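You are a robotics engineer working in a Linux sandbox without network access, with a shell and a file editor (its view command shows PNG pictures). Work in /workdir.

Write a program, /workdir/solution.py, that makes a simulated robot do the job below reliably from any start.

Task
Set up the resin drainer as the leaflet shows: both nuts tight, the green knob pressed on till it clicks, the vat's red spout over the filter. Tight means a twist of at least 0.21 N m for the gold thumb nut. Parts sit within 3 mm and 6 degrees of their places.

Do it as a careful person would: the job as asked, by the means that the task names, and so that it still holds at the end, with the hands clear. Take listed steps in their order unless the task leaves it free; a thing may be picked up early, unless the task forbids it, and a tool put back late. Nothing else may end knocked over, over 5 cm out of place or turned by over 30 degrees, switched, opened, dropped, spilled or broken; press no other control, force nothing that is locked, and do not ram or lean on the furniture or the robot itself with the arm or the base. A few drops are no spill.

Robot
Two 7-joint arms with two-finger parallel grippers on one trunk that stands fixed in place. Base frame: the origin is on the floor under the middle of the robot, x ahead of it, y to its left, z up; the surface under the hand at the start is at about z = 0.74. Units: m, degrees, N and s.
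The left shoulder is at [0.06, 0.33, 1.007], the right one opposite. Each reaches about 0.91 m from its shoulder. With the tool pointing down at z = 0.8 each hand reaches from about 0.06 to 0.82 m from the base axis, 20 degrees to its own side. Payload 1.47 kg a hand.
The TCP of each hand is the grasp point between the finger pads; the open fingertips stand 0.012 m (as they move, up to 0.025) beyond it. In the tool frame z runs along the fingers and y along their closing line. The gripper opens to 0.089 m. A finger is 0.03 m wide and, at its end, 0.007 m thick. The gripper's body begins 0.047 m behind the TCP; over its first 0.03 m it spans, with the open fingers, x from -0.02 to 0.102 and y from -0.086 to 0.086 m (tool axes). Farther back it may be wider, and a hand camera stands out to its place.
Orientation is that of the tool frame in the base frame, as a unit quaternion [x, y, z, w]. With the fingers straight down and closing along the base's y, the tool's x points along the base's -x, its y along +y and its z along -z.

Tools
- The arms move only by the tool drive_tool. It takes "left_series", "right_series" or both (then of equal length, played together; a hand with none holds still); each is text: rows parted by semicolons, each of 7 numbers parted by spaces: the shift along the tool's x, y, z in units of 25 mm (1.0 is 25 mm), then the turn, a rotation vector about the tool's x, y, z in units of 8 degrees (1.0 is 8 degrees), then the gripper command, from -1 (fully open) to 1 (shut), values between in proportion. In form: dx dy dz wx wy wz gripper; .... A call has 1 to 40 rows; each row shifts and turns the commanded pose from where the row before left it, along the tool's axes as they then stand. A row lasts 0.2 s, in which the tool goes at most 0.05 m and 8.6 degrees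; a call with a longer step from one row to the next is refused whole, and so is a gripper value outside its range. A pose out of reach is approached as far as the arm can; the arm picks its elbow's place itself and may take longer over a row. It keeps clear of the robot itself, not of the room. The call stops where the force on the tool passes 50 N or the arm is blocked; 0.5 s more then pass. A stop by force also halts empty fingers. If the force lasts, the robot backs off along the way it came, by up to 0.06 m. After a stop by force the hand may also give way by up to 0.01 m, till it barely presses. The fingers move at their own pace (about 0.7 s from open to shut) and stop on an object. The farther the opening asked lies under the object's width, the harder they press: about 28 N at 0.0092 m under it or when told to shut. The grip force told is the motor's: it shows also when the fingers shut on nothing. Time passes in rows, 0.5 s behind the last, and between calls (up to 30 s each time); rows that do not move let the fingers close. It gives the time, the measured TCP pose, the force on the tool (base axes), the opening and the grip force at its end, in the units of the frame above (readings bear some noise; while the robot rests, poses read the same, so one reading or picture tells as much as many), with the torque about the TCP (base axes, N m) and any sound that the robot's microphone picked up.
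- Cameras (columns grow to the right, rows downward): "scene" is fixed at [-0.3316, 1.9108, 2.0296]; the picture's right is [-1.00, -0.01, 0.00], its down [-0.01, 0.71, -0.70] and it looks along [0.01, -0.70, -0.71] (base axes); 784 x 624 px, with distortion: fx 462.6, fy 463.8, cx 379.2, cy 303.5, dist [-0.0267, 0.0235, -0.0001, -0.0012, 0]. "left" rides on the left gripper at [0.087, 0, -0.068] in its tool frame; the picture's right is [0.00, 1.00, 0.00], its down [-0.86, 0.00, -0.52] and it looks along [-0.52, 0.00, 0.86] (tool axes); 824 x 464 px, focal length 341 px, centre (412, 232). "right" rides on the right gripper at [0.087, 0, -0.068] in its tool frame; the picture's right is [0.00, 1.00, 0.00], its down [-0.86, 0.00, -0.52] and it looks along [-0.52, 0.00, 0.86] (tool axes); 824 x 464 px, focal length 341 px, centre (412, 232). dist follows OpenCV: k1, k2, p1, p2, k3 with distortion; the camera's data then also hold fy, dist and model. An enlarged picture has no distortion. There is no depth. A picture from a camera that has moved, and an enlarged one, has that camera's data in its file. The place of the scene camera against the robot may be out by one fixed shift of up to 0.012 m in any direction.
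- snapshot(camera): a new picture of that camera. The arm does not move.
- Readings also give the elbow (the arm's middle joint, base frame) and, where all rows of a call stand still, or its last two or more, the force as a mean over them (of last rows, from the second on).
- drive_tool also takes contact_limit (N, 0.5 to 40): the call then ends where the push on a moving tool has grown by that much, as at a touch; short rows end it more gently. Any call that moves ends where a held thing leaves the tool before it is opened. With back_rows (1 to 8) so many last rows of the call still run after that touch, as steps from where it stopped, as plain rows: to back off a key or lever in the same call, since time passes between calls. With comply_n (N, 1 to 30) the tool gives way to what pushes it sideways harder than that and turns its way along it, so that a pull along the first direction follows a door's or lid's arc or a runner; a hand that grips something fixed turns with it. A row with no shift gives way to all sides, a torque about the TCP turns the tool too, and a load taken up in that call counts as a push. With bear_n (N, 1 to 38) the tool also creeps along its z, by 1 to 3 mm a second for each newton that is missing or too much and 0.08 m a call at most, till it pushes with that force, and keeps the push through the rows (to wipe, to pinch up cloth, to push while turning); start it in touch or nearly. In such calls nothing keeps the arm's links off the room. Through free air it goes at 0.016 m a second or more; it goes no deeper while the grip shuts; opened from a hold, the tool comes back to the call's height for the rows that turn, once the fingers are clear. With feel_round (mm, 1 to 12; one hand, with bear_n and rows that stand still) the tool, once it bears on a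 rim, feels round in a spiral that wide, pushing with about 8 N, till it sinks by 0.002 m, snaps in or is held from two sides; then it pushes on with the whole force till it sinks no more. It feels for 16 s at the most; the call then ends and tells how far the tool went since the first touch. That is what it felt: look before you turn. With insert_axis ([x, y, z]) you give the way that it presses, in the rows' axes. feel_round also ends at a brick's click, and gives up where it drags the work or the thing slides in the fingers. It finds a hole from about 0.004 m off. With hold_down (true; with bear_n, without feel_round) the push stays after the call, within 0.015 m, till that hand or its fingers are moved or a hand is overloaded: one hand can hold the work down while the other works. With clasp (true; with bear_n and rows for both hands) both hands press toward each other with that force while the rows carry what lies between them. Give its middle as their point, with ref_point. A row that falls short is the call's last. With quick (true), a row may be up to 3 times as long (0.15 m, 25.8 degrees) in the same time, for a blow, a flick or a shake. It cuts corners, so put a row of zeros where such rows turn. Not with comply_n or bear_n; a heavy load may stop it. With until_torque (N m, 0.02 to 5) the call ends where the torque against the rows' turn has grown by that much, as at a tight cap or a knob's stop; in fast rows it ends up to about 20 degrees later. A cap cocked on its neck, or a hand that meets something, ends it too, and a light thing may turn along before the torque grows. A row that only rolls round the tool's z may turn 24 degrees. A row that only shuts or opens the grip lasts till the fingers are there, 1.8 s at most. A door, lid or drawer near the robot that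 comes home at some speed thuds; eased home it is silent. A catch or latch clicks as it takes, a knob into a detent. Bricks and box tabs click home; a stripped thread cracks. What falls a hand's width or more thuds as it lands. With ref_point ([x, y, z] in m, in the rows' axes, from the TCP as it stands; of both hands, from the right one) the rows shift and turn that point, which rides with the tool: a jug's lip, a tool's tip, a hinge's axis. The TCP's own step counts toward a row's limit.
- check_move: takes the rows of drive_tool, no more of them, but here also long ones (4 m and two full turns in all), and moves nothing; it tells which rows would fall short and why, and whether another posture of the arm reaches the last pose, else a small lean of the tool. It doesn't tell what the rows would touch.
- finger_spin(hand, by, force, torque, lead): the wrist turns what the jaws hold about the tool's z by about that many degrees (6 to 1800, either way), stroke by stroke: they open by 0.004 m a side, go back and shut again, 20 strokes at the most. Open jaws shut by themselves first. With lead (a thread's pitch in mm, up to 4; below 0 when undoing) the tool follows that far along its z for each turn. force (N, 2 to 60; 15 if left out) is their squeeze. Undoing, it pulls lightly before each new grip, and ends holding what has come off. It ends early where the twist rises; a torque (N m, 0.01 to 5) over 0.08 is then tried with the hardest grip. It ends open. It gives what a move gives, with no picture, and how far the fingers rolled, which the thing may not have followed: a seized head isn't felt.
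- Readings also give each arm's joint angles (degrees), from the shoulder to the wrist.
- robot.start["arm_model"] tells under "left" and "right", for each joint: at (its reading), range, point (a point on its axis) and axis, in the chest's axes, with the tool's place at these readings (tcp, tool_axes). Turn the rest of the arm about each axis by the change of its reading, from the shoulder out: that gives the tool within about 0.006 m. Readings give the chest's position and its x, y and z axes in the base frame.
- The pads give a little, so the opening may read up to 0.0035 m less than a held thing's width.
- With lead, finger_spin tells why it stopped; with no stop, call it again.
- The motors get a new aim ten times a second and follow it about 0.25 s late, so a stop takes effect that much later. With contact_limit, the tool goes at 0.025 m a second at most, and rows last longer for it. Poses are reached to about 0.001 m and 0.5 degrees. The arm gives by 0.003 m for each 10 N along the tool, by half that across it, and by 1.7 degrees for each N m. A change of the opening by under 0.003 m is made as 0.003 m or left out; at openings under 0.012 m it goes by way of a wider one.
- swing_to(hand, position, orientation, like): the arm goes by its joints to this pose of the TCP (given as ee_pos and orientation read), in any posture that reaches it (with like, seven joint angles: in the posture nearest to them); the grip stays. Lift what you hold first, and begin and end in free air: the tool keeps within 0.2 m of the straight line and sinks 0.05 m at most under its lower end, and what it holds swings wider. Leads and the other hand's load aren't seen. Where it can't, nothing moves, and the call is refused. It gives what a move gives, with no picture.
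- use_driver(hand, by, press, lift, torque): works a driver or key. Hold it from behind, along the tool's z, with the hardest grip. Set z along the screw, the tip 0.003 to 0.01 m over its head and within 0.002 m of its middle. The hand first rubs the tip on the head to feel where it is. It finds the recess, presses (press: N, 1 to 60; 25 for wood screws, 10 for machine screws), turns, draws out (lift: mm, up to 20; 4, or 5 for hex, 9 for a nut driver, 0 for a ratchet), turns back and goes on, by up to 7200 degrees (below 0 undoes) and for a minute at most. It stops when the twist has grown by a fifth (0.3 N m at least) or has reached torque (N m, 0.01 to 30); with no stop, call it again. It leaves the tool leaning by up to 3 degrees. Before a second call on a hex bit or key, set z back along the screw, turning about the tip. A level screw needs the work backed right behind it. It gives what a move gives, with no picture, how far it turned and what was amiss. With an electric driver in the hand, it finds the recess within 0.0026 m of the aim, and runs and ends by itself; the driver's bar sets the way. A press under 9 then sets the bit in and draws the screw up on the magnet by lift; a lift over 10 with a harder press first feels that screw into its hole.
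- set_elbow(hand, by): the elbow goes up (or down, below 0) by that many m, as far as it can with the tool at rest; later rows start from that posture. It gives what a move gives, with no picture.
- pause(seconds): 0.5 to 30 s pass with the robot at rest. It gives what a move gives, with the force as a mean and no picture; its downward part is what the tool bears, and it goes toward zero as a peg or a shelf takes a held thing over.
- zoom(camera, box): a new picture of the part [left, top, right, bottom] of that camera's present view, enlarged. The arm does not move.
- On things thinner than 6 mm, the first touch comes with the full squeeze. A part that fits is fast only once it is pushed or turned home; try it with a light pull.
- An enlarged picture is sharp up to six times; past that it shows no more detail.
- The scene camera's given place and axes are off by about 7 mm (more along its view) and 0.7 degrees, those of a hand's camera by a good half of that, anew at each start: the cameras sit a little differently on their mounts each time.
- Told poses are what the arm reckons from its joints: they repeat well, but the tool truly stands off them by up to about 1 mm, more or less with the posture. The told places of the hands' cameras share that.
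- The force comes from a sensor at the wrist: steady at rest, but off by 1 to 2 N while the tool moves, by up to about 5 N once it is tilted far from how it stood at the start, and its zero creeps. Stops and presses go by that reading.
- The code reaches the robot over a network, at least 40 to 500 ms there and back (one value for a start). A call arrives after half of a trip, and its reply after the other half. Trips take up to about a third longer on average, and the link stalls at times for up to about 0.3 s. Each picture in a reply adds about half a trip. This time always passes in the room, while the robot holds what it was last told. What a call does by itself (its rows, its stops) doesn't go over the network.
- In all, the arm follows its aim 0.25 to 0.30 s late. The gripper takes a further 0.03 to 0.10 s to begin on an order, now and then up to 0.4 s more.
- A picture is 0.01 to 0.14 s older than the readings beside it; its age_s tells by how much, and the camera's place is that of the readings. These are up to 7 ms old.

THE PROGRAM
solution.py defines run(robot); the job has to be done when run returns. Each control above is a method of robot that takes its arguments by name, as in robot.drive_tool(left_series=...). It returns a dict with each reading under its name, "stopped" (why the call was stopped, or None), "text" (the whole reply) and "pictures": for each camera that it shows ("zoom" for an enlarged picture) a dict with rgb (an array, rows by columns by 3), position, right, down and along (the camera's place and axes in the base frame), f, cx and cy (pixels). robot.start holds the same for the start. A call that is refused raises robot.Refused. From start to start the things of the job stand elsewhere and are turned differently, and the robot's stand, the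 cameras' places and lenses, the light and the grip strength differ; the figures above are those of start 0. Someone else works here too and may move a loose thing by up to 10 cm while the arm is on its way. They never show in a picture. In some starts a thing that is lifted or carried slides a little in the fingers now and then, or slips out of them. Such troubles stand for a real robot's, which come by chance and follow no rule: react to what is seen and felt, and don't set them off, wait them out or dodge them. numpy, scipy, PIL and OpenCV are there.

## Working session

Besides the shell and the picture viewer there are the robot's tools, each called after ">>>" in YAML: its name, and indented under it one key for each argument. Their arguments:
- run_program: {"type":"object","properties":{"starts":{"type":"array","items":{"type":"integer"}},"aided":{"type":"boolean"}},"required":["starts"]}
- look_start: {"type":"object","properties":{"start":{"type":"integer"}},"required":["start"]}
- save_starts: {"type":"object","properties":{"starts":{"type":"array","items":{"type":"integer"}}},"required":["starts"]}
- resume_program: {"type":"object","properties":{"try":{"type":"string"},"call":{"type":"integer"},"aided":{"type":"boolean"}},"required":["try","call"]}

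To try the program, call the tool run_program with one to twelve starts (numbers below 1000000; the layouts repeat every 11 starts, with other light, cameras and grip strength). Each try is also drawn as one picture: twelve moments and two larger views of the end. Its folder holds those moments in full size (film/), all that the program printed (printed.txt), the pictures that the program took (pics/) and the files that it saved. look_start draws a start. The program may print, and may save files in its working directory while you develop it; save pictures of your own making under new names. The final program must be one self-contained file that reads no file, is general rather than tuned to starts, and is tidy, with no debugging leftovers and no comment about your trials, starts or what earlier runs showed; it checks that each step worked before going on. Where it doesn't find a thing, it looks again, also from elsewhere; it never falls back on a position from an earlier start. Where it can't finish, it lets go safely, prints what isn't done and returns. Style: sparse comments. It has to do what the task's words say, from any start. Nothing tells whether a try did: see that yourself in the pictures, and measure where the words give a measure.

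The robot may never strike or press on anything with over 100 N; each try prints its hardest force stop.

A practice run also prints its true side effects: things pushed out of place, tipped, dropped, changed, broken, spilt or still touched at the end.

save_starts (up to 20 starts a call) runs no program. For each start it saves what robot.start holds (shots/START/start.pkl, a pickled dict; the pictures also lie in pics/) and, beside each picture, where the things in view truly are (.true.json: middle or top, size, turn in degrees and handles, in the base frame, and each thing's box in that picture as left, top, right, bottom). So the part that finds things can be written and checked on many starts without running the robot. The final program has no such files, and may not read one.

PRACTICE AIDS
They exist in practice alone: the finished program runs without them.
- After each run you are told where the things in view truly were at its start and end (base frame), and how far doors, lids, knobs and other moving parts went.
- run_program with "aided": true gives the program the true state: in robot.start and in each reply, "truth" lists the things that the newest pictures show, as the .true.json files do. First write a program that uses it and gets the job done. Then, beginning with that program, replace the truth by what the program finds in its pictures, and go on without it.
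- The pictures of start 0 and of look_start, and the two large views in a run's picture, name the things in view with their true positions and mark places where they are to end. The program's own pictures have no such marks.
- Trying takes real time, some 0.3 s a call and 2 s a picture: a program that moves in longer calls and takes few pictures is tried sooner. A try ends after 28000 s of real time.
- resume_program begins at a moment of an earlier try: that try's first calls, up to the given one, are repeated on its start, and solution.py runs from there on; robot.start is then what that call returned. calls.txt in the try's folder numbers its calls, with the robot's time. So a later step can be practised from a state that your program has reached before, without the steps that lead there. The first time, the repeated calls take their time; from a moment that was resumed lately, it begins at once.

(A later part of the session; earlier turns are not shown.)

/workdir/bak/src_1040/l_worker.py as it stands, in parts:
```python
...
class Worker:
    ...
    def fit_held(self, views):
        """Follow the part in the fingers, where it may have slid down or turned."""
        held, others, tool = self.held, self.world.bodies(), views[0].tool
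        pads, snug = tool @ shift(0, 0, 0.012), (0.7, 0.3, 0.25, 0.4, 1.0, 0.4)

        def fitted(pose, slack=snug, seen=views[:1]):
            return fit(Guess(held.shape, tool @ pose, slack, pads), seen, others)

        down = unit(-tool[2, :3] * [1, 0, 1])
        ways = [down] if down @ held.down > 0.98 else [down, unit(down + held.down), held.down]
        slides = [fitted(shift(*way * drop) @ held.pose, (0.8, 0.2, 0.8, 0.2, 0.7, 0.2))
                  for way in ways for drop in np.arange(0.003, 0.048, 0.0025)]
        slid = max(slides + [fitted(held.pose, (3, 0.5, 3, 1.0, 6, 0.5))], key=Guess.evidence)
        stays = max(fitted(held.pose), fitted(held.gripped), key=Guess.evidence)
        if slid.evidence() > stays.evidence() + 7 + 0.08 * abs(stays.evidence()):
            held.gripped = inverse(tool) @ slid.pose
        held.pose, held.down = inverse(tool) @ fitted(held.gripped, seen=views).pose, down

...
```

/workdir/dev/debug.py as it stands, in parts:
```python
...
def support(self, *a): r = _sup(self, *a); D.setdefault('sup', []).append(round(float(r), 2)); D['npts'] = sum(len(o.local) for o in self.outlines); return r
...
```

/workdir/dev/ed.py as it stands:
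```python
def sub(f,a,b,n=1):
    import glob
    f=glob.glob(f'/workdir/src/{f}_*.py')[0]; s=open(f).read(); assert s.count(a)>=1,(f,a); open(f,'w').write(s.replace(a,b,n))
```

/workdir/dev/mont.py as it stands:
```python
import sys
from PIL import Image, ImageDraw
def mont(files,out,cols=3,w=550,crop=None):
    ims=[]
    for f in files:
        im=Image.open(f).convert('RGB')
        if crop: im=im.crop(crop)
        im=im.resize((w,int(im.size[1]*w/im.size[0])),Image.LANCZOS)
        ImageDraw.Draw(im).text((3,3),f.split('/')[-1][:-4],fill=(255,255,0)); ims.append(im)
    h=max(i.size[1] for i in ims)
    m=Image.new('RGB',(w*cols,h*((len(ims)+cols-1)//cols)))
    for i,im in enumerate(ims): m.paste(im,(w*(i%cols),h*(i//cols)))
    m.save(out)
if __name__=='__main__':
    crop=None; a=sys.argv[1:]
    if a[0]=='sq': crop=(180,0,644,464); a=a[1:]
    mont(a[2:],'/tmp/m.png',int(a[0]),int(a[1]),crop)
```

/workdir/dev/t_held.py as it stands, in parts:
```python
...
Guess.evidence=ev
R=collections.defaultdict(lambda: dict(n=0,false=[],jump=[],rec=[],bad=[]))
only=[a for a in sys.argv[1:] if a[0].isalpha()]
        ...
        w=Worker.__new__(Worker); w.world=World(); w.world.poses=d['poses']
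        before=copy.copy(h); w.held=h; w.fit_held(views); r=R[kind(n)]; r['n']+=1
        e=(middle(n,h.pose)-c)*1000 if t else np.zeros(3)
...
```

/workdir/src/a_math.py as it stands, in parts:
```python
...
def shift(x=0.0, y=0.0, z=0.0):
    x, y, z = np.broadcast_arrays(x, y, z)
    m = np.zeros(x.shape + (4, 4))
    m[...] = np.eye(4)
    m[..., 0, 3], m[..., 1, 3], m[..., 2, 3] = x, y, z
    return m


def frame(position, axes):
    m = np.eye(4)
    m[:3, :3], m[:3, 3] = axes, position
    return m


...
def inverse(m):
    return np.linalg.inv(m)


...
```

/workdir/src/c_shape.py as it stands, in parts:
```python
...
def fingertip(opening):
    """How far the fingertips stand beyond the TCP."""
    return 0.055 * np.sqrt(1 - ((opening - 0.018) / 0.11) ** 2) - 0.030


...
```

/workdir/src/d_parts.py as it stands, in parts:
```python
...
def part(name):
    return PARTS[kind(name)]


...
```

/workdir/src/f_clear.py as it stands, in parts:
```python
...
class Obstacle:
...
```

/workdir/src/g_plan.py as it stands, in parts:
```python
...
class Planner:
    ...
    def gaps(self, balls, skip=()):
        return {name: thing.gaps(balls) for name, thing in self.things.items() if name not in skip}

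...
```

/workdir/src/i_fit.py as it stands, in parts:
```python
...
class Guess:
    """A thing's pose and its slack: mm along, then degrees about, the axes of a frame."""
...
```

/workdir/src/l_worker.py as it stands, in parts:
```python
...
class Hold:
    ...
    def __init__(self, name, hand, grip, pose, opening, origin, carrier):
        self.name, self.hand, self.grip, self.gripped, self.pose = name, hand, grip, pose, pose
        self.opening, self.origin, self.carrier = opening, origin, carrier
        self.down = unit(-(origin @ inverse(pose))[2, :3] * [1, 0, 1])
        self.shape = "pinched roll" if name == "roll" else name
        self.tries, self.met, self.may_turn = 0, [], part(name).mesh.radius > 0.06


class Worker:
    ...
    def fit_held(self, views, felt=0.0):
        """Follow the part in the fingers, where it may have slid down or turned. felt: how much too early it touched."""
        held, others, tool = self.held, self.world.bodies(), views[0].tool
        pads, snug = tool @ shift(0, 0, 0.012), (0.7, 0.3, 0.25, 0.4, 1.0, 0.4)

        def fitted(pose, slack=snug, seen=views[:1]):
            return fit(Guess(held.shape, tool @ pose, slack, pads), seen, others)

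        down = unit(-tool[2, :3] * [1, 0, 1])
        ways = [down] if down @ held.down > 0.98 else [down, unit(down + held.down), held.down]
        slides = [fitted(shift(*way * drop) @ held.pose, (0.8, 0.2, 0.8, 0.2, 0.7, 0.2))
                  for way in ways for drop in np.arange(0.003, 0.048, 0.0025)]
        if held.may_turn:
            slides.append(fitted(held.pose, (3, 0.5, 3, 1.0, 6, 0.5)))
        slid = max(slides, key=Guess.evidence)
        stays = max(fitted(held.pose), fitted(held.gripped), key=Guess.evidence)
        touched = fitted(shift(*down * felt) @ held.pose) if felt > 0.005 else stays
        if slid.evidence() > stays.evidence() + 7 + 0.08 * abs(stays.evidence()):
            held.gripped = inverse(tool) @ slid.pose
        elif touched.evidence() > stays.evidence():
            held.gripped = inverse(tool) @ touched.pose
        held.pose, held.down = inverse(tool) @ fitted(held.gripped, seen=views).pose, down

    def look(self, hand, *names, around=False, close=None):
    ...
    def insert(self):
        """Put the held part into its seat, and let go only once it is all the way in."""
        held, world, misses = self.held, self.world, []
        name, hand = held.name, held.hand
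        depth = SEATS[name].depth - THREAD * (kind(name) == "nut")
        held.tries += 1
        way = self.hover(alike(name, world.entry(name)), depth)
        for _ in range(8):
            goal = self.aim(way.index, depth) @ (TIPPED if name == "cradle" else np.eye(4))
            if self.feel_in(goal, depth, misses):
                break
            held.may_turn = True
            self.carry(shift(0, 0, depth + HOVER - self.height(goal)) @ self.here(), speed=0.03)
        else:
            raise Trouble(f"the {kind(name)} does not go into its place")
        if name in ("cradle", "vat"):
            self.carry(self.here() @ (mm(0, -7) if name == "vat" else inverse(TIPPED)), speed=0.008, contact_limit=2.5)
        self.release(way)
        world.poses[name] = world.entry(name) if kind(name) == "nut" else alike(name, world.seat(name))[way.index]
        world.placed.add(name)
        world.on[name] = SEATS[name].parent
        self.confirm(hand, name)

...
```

View /tmp/m.png

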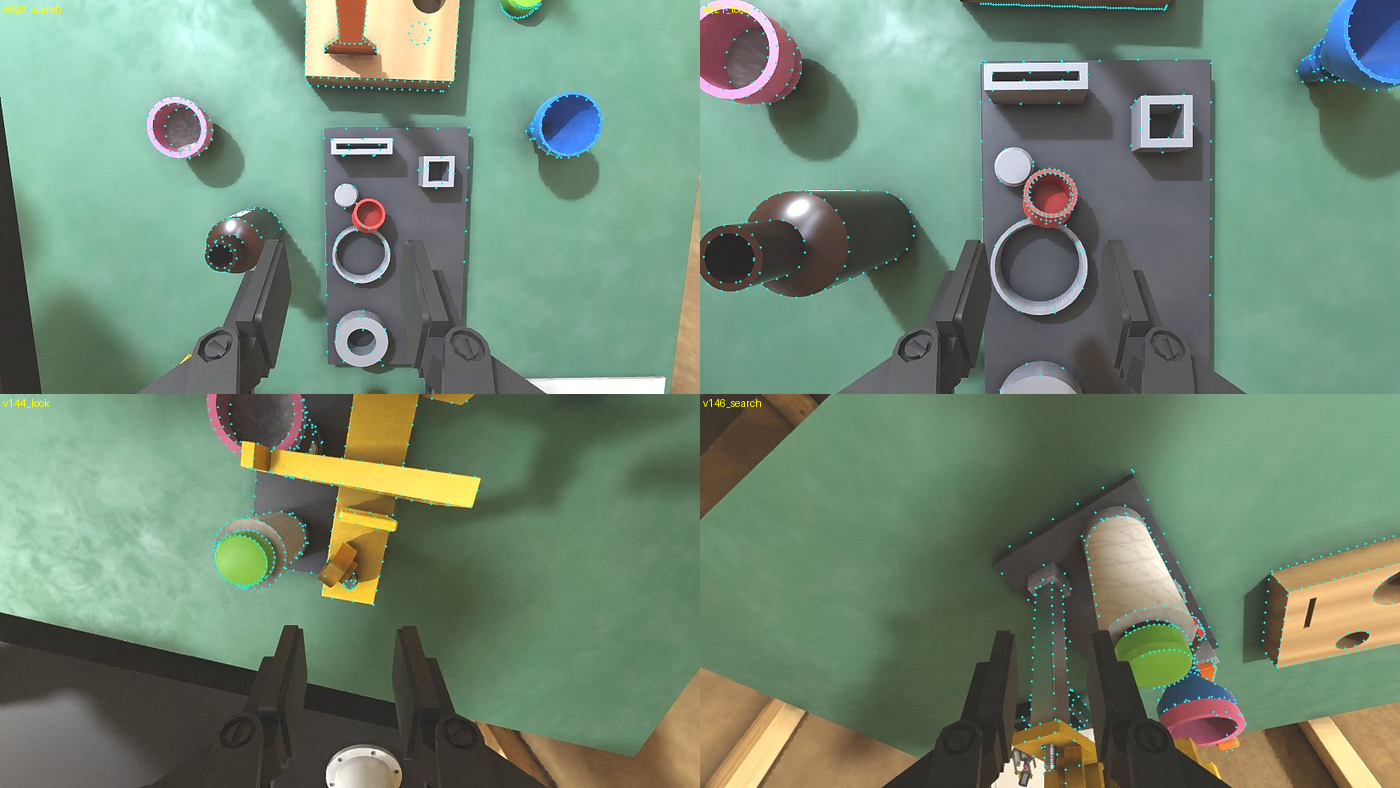

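```bash
cd /workdir && cat > /tmp/e1.py <<'E'
exec(open('/workdir/dev/ed.py').read())
sub('l','''        self.tries, self.met, self.may_turn = 0, [], part(name).mesh.radius > 0.06
''','''        self.tries, self.met, self.support = 0, [], 1.0

    def pinches(self, pose):
        """Whether the pads would still touch the part at this pose in the tool frame."""
        pads = np.mgrid[-0.015:0.015:7j, -1:1:2j, -0.04:0:9j, 0:0:1j].reshape(4, -1).T
        pads = pads * [1, self.opening / 2, 1, 1] + [0, 0, fingertip(self.opening), 0]
        return Obstacle(part(self.name).solids, pose).gaps(pads[None])[0] < 0.002
''')
sub('l','''        slides = [fitted(shift(*way * drop) @ held.pose, (0.8, 0.2, 0.8, 0.2, 0.7, 0.2))
                  for way in ways for drop in np.arange(0.003, 0.048, 0.0025)]
        if held.may_turn:
            slides.append(fitted(held.pose, (3, 0.5, 3, 1.0, 6, 0.5)))
        slid = max(slides, key=Guess.evidence)
''','''        lower = [shift(*way * drop) @ held.pose for way in ways for drop in np.arange(0.003, 0.048, 0.0025)]
        slides = [fitted(pose, (0.8, 0.2, 0.8, 0.2, 0.7, 0.2)) for pose in lower if held.pinches(pose)]
        slid = max(fitted(held.pose, (3, 0.5, 3, 1.0, 6, 0.5)), *slides, key=Guess.evidence)
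''')
sub('l','''        slid = max(fitted(held.pose, (3, 0.5, 3, 1.0, 6, 0.5)), *slides, key=Guess.evidence)
''','''        slid = max(slides + [fitted(held.pose, (3, 0.5, 3, 1.0, 6, 0.5))], key=Guess.evidence)
''')
sub('l','''        held.pose, held.down = inverse(tool) @ fitted(held.gripped, seen=views).pose, down
''','''        final = fitted(held.gripped, seen=views)
        held.pose, held.down, held.support = inverse(tool) @ final.pose, down, final.support()
''')
sub('l','''            held.may_turn = True
''','')
E
python3 /tmp/e1.py && sed -i "s/dict(n=0,false=\[\],jump=\[\],rec=\[\],bad=\[\])/dict(n=0,false=[],jump=[],rec=[],bad=[],sup=[])/; s/w.fit_held(views); r=R\[kind(n)\]; r\['n'\]+=1/w.fit_held(views); r=R[kind(n)]; r['n']+=1; r['sup'].append((round(float(h.support),2),run[4:],k))/; s/print(f\"{n:8s} n {r\['n'\]:3d} jump/print(f\"{n:8s} sup {sorted(r['sup'])[:4]} {np.median([x[0] for x in r['sup']]):.2f} n {r['n']:3d} jump/" dev/t_held.py && export OMP_NUM_THREADS=1 && (python3 dev/t_held.py 025_{22..27} -q > /tmp/h1.txt 2>&1 & python3 dev/t_held.py 025_{28..32} -q > /tmp/h2.txt 2>&1; wait; cat /tmp/h1.txt /tmp/h2.txt | cut -c1-200)
```

```text
funnel   sup [(0.6, '22', 59), (0.72, '23', 55), (0.79, '23', 54), (0.81, '24', 45)] 0.88 n  20 jump [1.1 1.8 1.9] left [0. 0. 0.] 0/0 []
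     ('025_22', 14, '', [0, 0, 2], [0, 0, 1], 'was', [2, 0, 0], [161, 59])
     ('025_23', 55, '', [1, 0, 3], [0, 0, 0], 'was', [-1, 0, -3], [104, -31])
post     sup [(0.75, '25', 97), (0.81, '22', 20), (0.86, '24', 70), (0.88, '27', 13)] 0.97 n  34 jump [1.  3.3 3.8] left [0. 0. 0.] 0/0 []
     ('025_22', 20, '', [0, 0, 4], [-2, 0, 1], 'was', [-2, 0, -3], [62, 44])
     ('025_24', 88, '', [-1, 0, 1], [1, 0, -1], 'was', [1, 0, -2], [77, 58])
cap      sup [(0.75, '25', 15), (0.8, '23', 16), (0.86, '24', 13), (0.86, '25', 13)] 0.95 n  16 jump [0.6 0.9 0.9] left [0. 0. 0.] 0/0 []
     ('025_24', 13, '', [-2, -1, 1], [-2, -1, 2], 'was', [-1, 0, 0], [52, 41])
     ('025_26', 14, '', [1, 1, -4], [0, 0, 0], 'was', [-1, -1, 4], [42, 18])
scraper  sup [(0.83, '24', 22), (0.84, '24', 23), (0.87, '26', 22), (0.93, '26', 21)] 0.97 n  15 jump [0.8 1.  1.1] left [0. 0. 0.] 0/0 []
     ('025_23', 26, '', [0, -1, -1], [2, 0, -1], 'was', [1, 0, 0], [65, 50])
bottle   sup [(0.56, '22', 42), (0.56, '23', 33), (0.57, '26', 30), (0.63, '23', 32)] 0.70 n  15 jump [0.5 1.  1.2] left [0. 0. 0.] 0/0 []
     ('025_22', 43, '', [2, 0, 7], [0, 0, 8], 'was', [-2, 0, 1], [44, 11])
     ('025_25', 30, '', [-2, 1, 2], [-1, 0, -1], 'was', [0, -1, -4], [87, 32])
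spindle  sup [(0.82, '23', 46), (0.86, '23', 47), (0.87, '25', 38), (0.88, '23', 48)] 0.95 n  15 jump [0.8 1.  1. ] left [0. 0. 0.] 0/0 []
roll     sup [(0.84, '24', 56), (0.87, '26', 53), (0.88, '24', 53), (0.88, '25', 58)] 0.93 n  15 jump [0.8 1.1 1.2] left [0. 0. 0.] 0/0 []
filter   sup [(0.67, '25', 69), (0.71, '25', 68), (0.73, '24', 64), (0.78, '24', 63)] 0.81 n  15 jump [0.9 1.8 2.2] left [0. 0. 0.] 0/0 []
     ('025_25', 69, '', [1, 0, -1], [0, 1, -1], 'was', [-1, 1, 0], [132, 115])
knob     sup [(0.47, '26', 96), (0.51, '26', 90), (0.53, '23', 94), (0.54, '24', 76)] 0.77 n  31 jump [0.5 0.7 0.8] left [0. 0. 0.] 0/0 []
     ('025_23', 95, '', [-1, 0, 0], [0, 0, 1], 'was', [1, 0, 0], [39, 26])
     ('025_24', 77, '', [2, 0, -1], [1, 0, -2], 'was', [-1, 0, -1], [67, 51])
     ('025_26', 71, '', [1, 0, -4], [-1, 0, 0], 'was', [-2, 0, 5], [45, 1])
     ('025_26', 89, '', [-2, 1, -1], [-3, 2, 0], 'was', [-3, 2, 2], [8, -2])
     ('025_26', 92, '', [-2, 0, 0], [-1, 2, 1], 'was', [-1, 2, 1], [16, 5])
     ('025_26', 172, '', [0, -1, 0], [0, 0, -1], 'was', [0, 1, 0], [92, 75])
cradle   sup [(0.71, '22', 112), (0.76, '25', 105), (0.77, '25', 106), (0.78, '25', 104)] 0.86 n  12 jump [0.6 0.7 0.7] left [0. 0. 0.] 0/0 []
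     ('025_23', 122, '', [-1, 0, -1], [-2, 1, 0], 'was', [-1, 1, 1], [232, 158])
nut      sup [(0.85, '23', 129), (0.92, '24', 111), (0.92, '24', 133), (0.93, '22', 120)] 0.98 n  24 jump [0.5 0.9 1.1] left [0. 0. 0.] 0/0 []
vat      sup [(0.78, '22', 159), (0.79, '23', 40), (0.81, '25', 155), (0.83, '25', 162)] 0.89 n  16 jump [0.3 0.3 0.4] left [0. 0. 0.] 0/0 []
     ('025_23', 183, '', [-2, 1, 8], [-2, 1, 1], 'was', [0, 0, -7], [166, 25])
cap      sup [(0.78, '28', 14), (0.8, '31', 14), (0.87, '31', 15), (0.88, '28', 13)] 0.96 n  15 jump [0.6 0.8 0.8] left [0. 0. 0.] 0/0 []
     ('025_29', 14, '', [-2, -1, 2], [-2, -1, 3], 'was', [1, 0, 1], [53, 42])
scraper  sup [(0.69, '29', 24), (0.98, '28', 22), (0.98, '29', 22), (0.98, '32', 22)] 0.99 n  15 jump [0.8 1.2 1.4] left [0. 0. 0.] 0/0 []
bottle   sup [(0.38, '32', 30), (0.54, '28', 29), (0.62, '29', 31), (0.66, '28', 30)] 0.72 n  17 jump [0.5 0.9 1. ] left [0. 0. 0.] 0/0 []
spindle  sup [(0.8, '29', 39), (0.84, '29', 38), (0.84, '30', 39), (0.85, '29', 40)] 0.86 n  15 jump [0.5 0.8 0.9] left [0. 0. 0.] 0/0 []
funnel   sup [(0.74, '30', 45), (0.76, '31', 47), (0.81, '31', 45), (0.83, '30', 47)] 0.87 n  19 jump [0.6 1.  2.2] left [0. 0. 0.] 0/0 []
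roll     sup [(0.76, '31', 56), (0.8, '31', 54), (0.83, '31', 53), (0.91, '28', 54)] 0.96 n  15 jump [0.7 1.2 1.5] left [0. 0. 0.] 0/0 []
filter   sup [(0.69, '31', 64), (0.7, '30', 69), (0.73, '31', 63), (0.75, '30', 70)] 0.81 n  15 jump [0.4 0.7 0.7] left [0. 0. 0.] 0/0 []
     ('025_30', 69, '', [1, 1, -3], [0, 0, 1], 'was', [-1, -1, 3], [109, 85])
knob     sup [(0.65, '31', 73), (0.68, '32', 73), (0.69, '31', 71), (0.7, '31', 70)] 0.79 n  15 jump [0.5 0.8 0.9] left [0. 0. 0.] 0/0 []
     ('025_29', 77, '', [0, -1, -2], [2, -2, 0], 'was', [1, -1, 0], [47, 22])
post     sup [(0.9, '28', 81), (0.9, '29', 97), (0.92, '30', 89), (0.95, '28', 89)] 0.97 n  34 jump [0.8 3.2 3.5] left [0. 0. 0.] 0/0 []
     ('025_30', 54, '', [0, -1, 2], [0, 0, 0], 'was', [0, 1, -2], [106, 91])
     ('025_32', 93, '', [-2, 0, 2], [-2, 0, 2], 'was', [0, 0, -1], [91, 73])
cradle   sup [(0.6, '32', 100), (0.65, '32', 102), (0.67, '32', 101), (0.72, '28', 99)] 0.75 n  21 jump [0.4 0.8 1. ] left [0. 0. 0.] 0/0 []
nut      sup [(0.9, '31', 128), (0.94, '28', 111), (0.94, '28', 137), (0.94, '29', 132)] 0.98 n  31 jump [0.7 1.1 1.2] left [0. 0. 0.] 0/0 []
     ('025_30', 139, '', [3, 0, -2], [-1, -1, 1], 'was', [-3, -1, 2], [57, 27])
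vat      sup [(0.65, '28', 172), (0.69, '29', 151), (0.77, '29', 152), (0.8, '31', 146)] 0.84 n  14 jump [0.5 0.6 0.6] left [0. 0. 0.] 0/0 []
```

```bash
cd /workdir && grep -h -B2 "was refused" runs/025_start{26,30}/log.txt | sed -E 's/ +/ /g; s/F \[.*q \[/q [/' | cut -c1-330
```

```text
 518.1 held v122 knob [73, 73, 73, 73] d[ 0.2 -0. -0.2] 0.1deg T[-0.8 -0.2 0.3] tilt 179.9/180
 518.1 > set_down ==
 518.1 PRINT swing_to was refused: it found no way there; nothing moved; trying again
--
 725.8 > set_down ==
 727.5 #432 swing r p [414.2 376.6 897.6] q [65, 46, -3, 83, -6, 6, 10] 
 727.5 PRINT swing_to was refused: it found no way there; nothing moved; trying again
--
 230.1 > insert ==
 232.6 #159 swing l p [ 713.1 -16. 1147.5] q [54, 26, -20, 92, 65, -15, -48] 
 232.6 PRINT swing_to was refused: it found no way there; nothing moved; trying again
```

```bash
cd /workdir && grep -n "v4[0-5] \|lower" runs/025_start22/log.txt | sed -E 's/ +/ /g' | grep -i "bottle\|lower" | head -14 | cut -c1-170; python3 dev/mont.py 2 700 runs/025_start22/v042*.jpg runs/025_start22/v043*.jpg runs/025_start32/v030*.jpg runs/025_start26/v090*.jpg
```

```text
57: 71.3 < lower height 1.9 off [0.6 0.3] 
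87: 101.5 < lower height -0.7 off [-1. -0.6] 
118: 135.2 < lower height -0.3 off [0. 0.4] 
158: 170.0 < lower height -0.2 off [ 0. -0.1] 
177: 184.3 refit v40 bottle True [0.67] 354 tint 0.94 0.00 30 d[-0.2 0.2 0. ] 0.0deg T[-1. 0.5 0. ] tilt 0.0/0
180: 188.4 held v41 bottle [74, 74, 74, 74] d[-0.3 0.2 0.2] 0.5deg T[-2.1 0.8 -0.5] tilt 0.4/0
185: 193.4 held v42 bottle [32, 32, 32, 32] d[-0.4 0. 0.1] 0.1deg T[-0.4 1.4 -0.3] tilt 0.3/1
189: 196.5 held v43 bottle [11, 41, 11, 11] SLID d[1.7 0.1 5.7] 1.1deg T[-0. -0.2 -7.1] tilt 1.2/1
194: 203.3 < lower height -5.6 off [ 0.4 -0.8] 
200: 206.3 refit v45 bottle True [0.83] 327 tint 0.77 0.00 20 d[ 0.2 0.2 -0.4] 0.4deg T[-0.6 1.3 -0.4] tilt 0.4/0
229: 234.5 < lower height -0.4 off [ 0.1 -0.4] 
262: 271.4 < lower height -0.1 off [1. 0.6] 
309: 324.1 < lower height 0.7 off [ 1.5 -0.3] 
345: 361.2 < lower height -0.1 off [0.9 0. ] 
```

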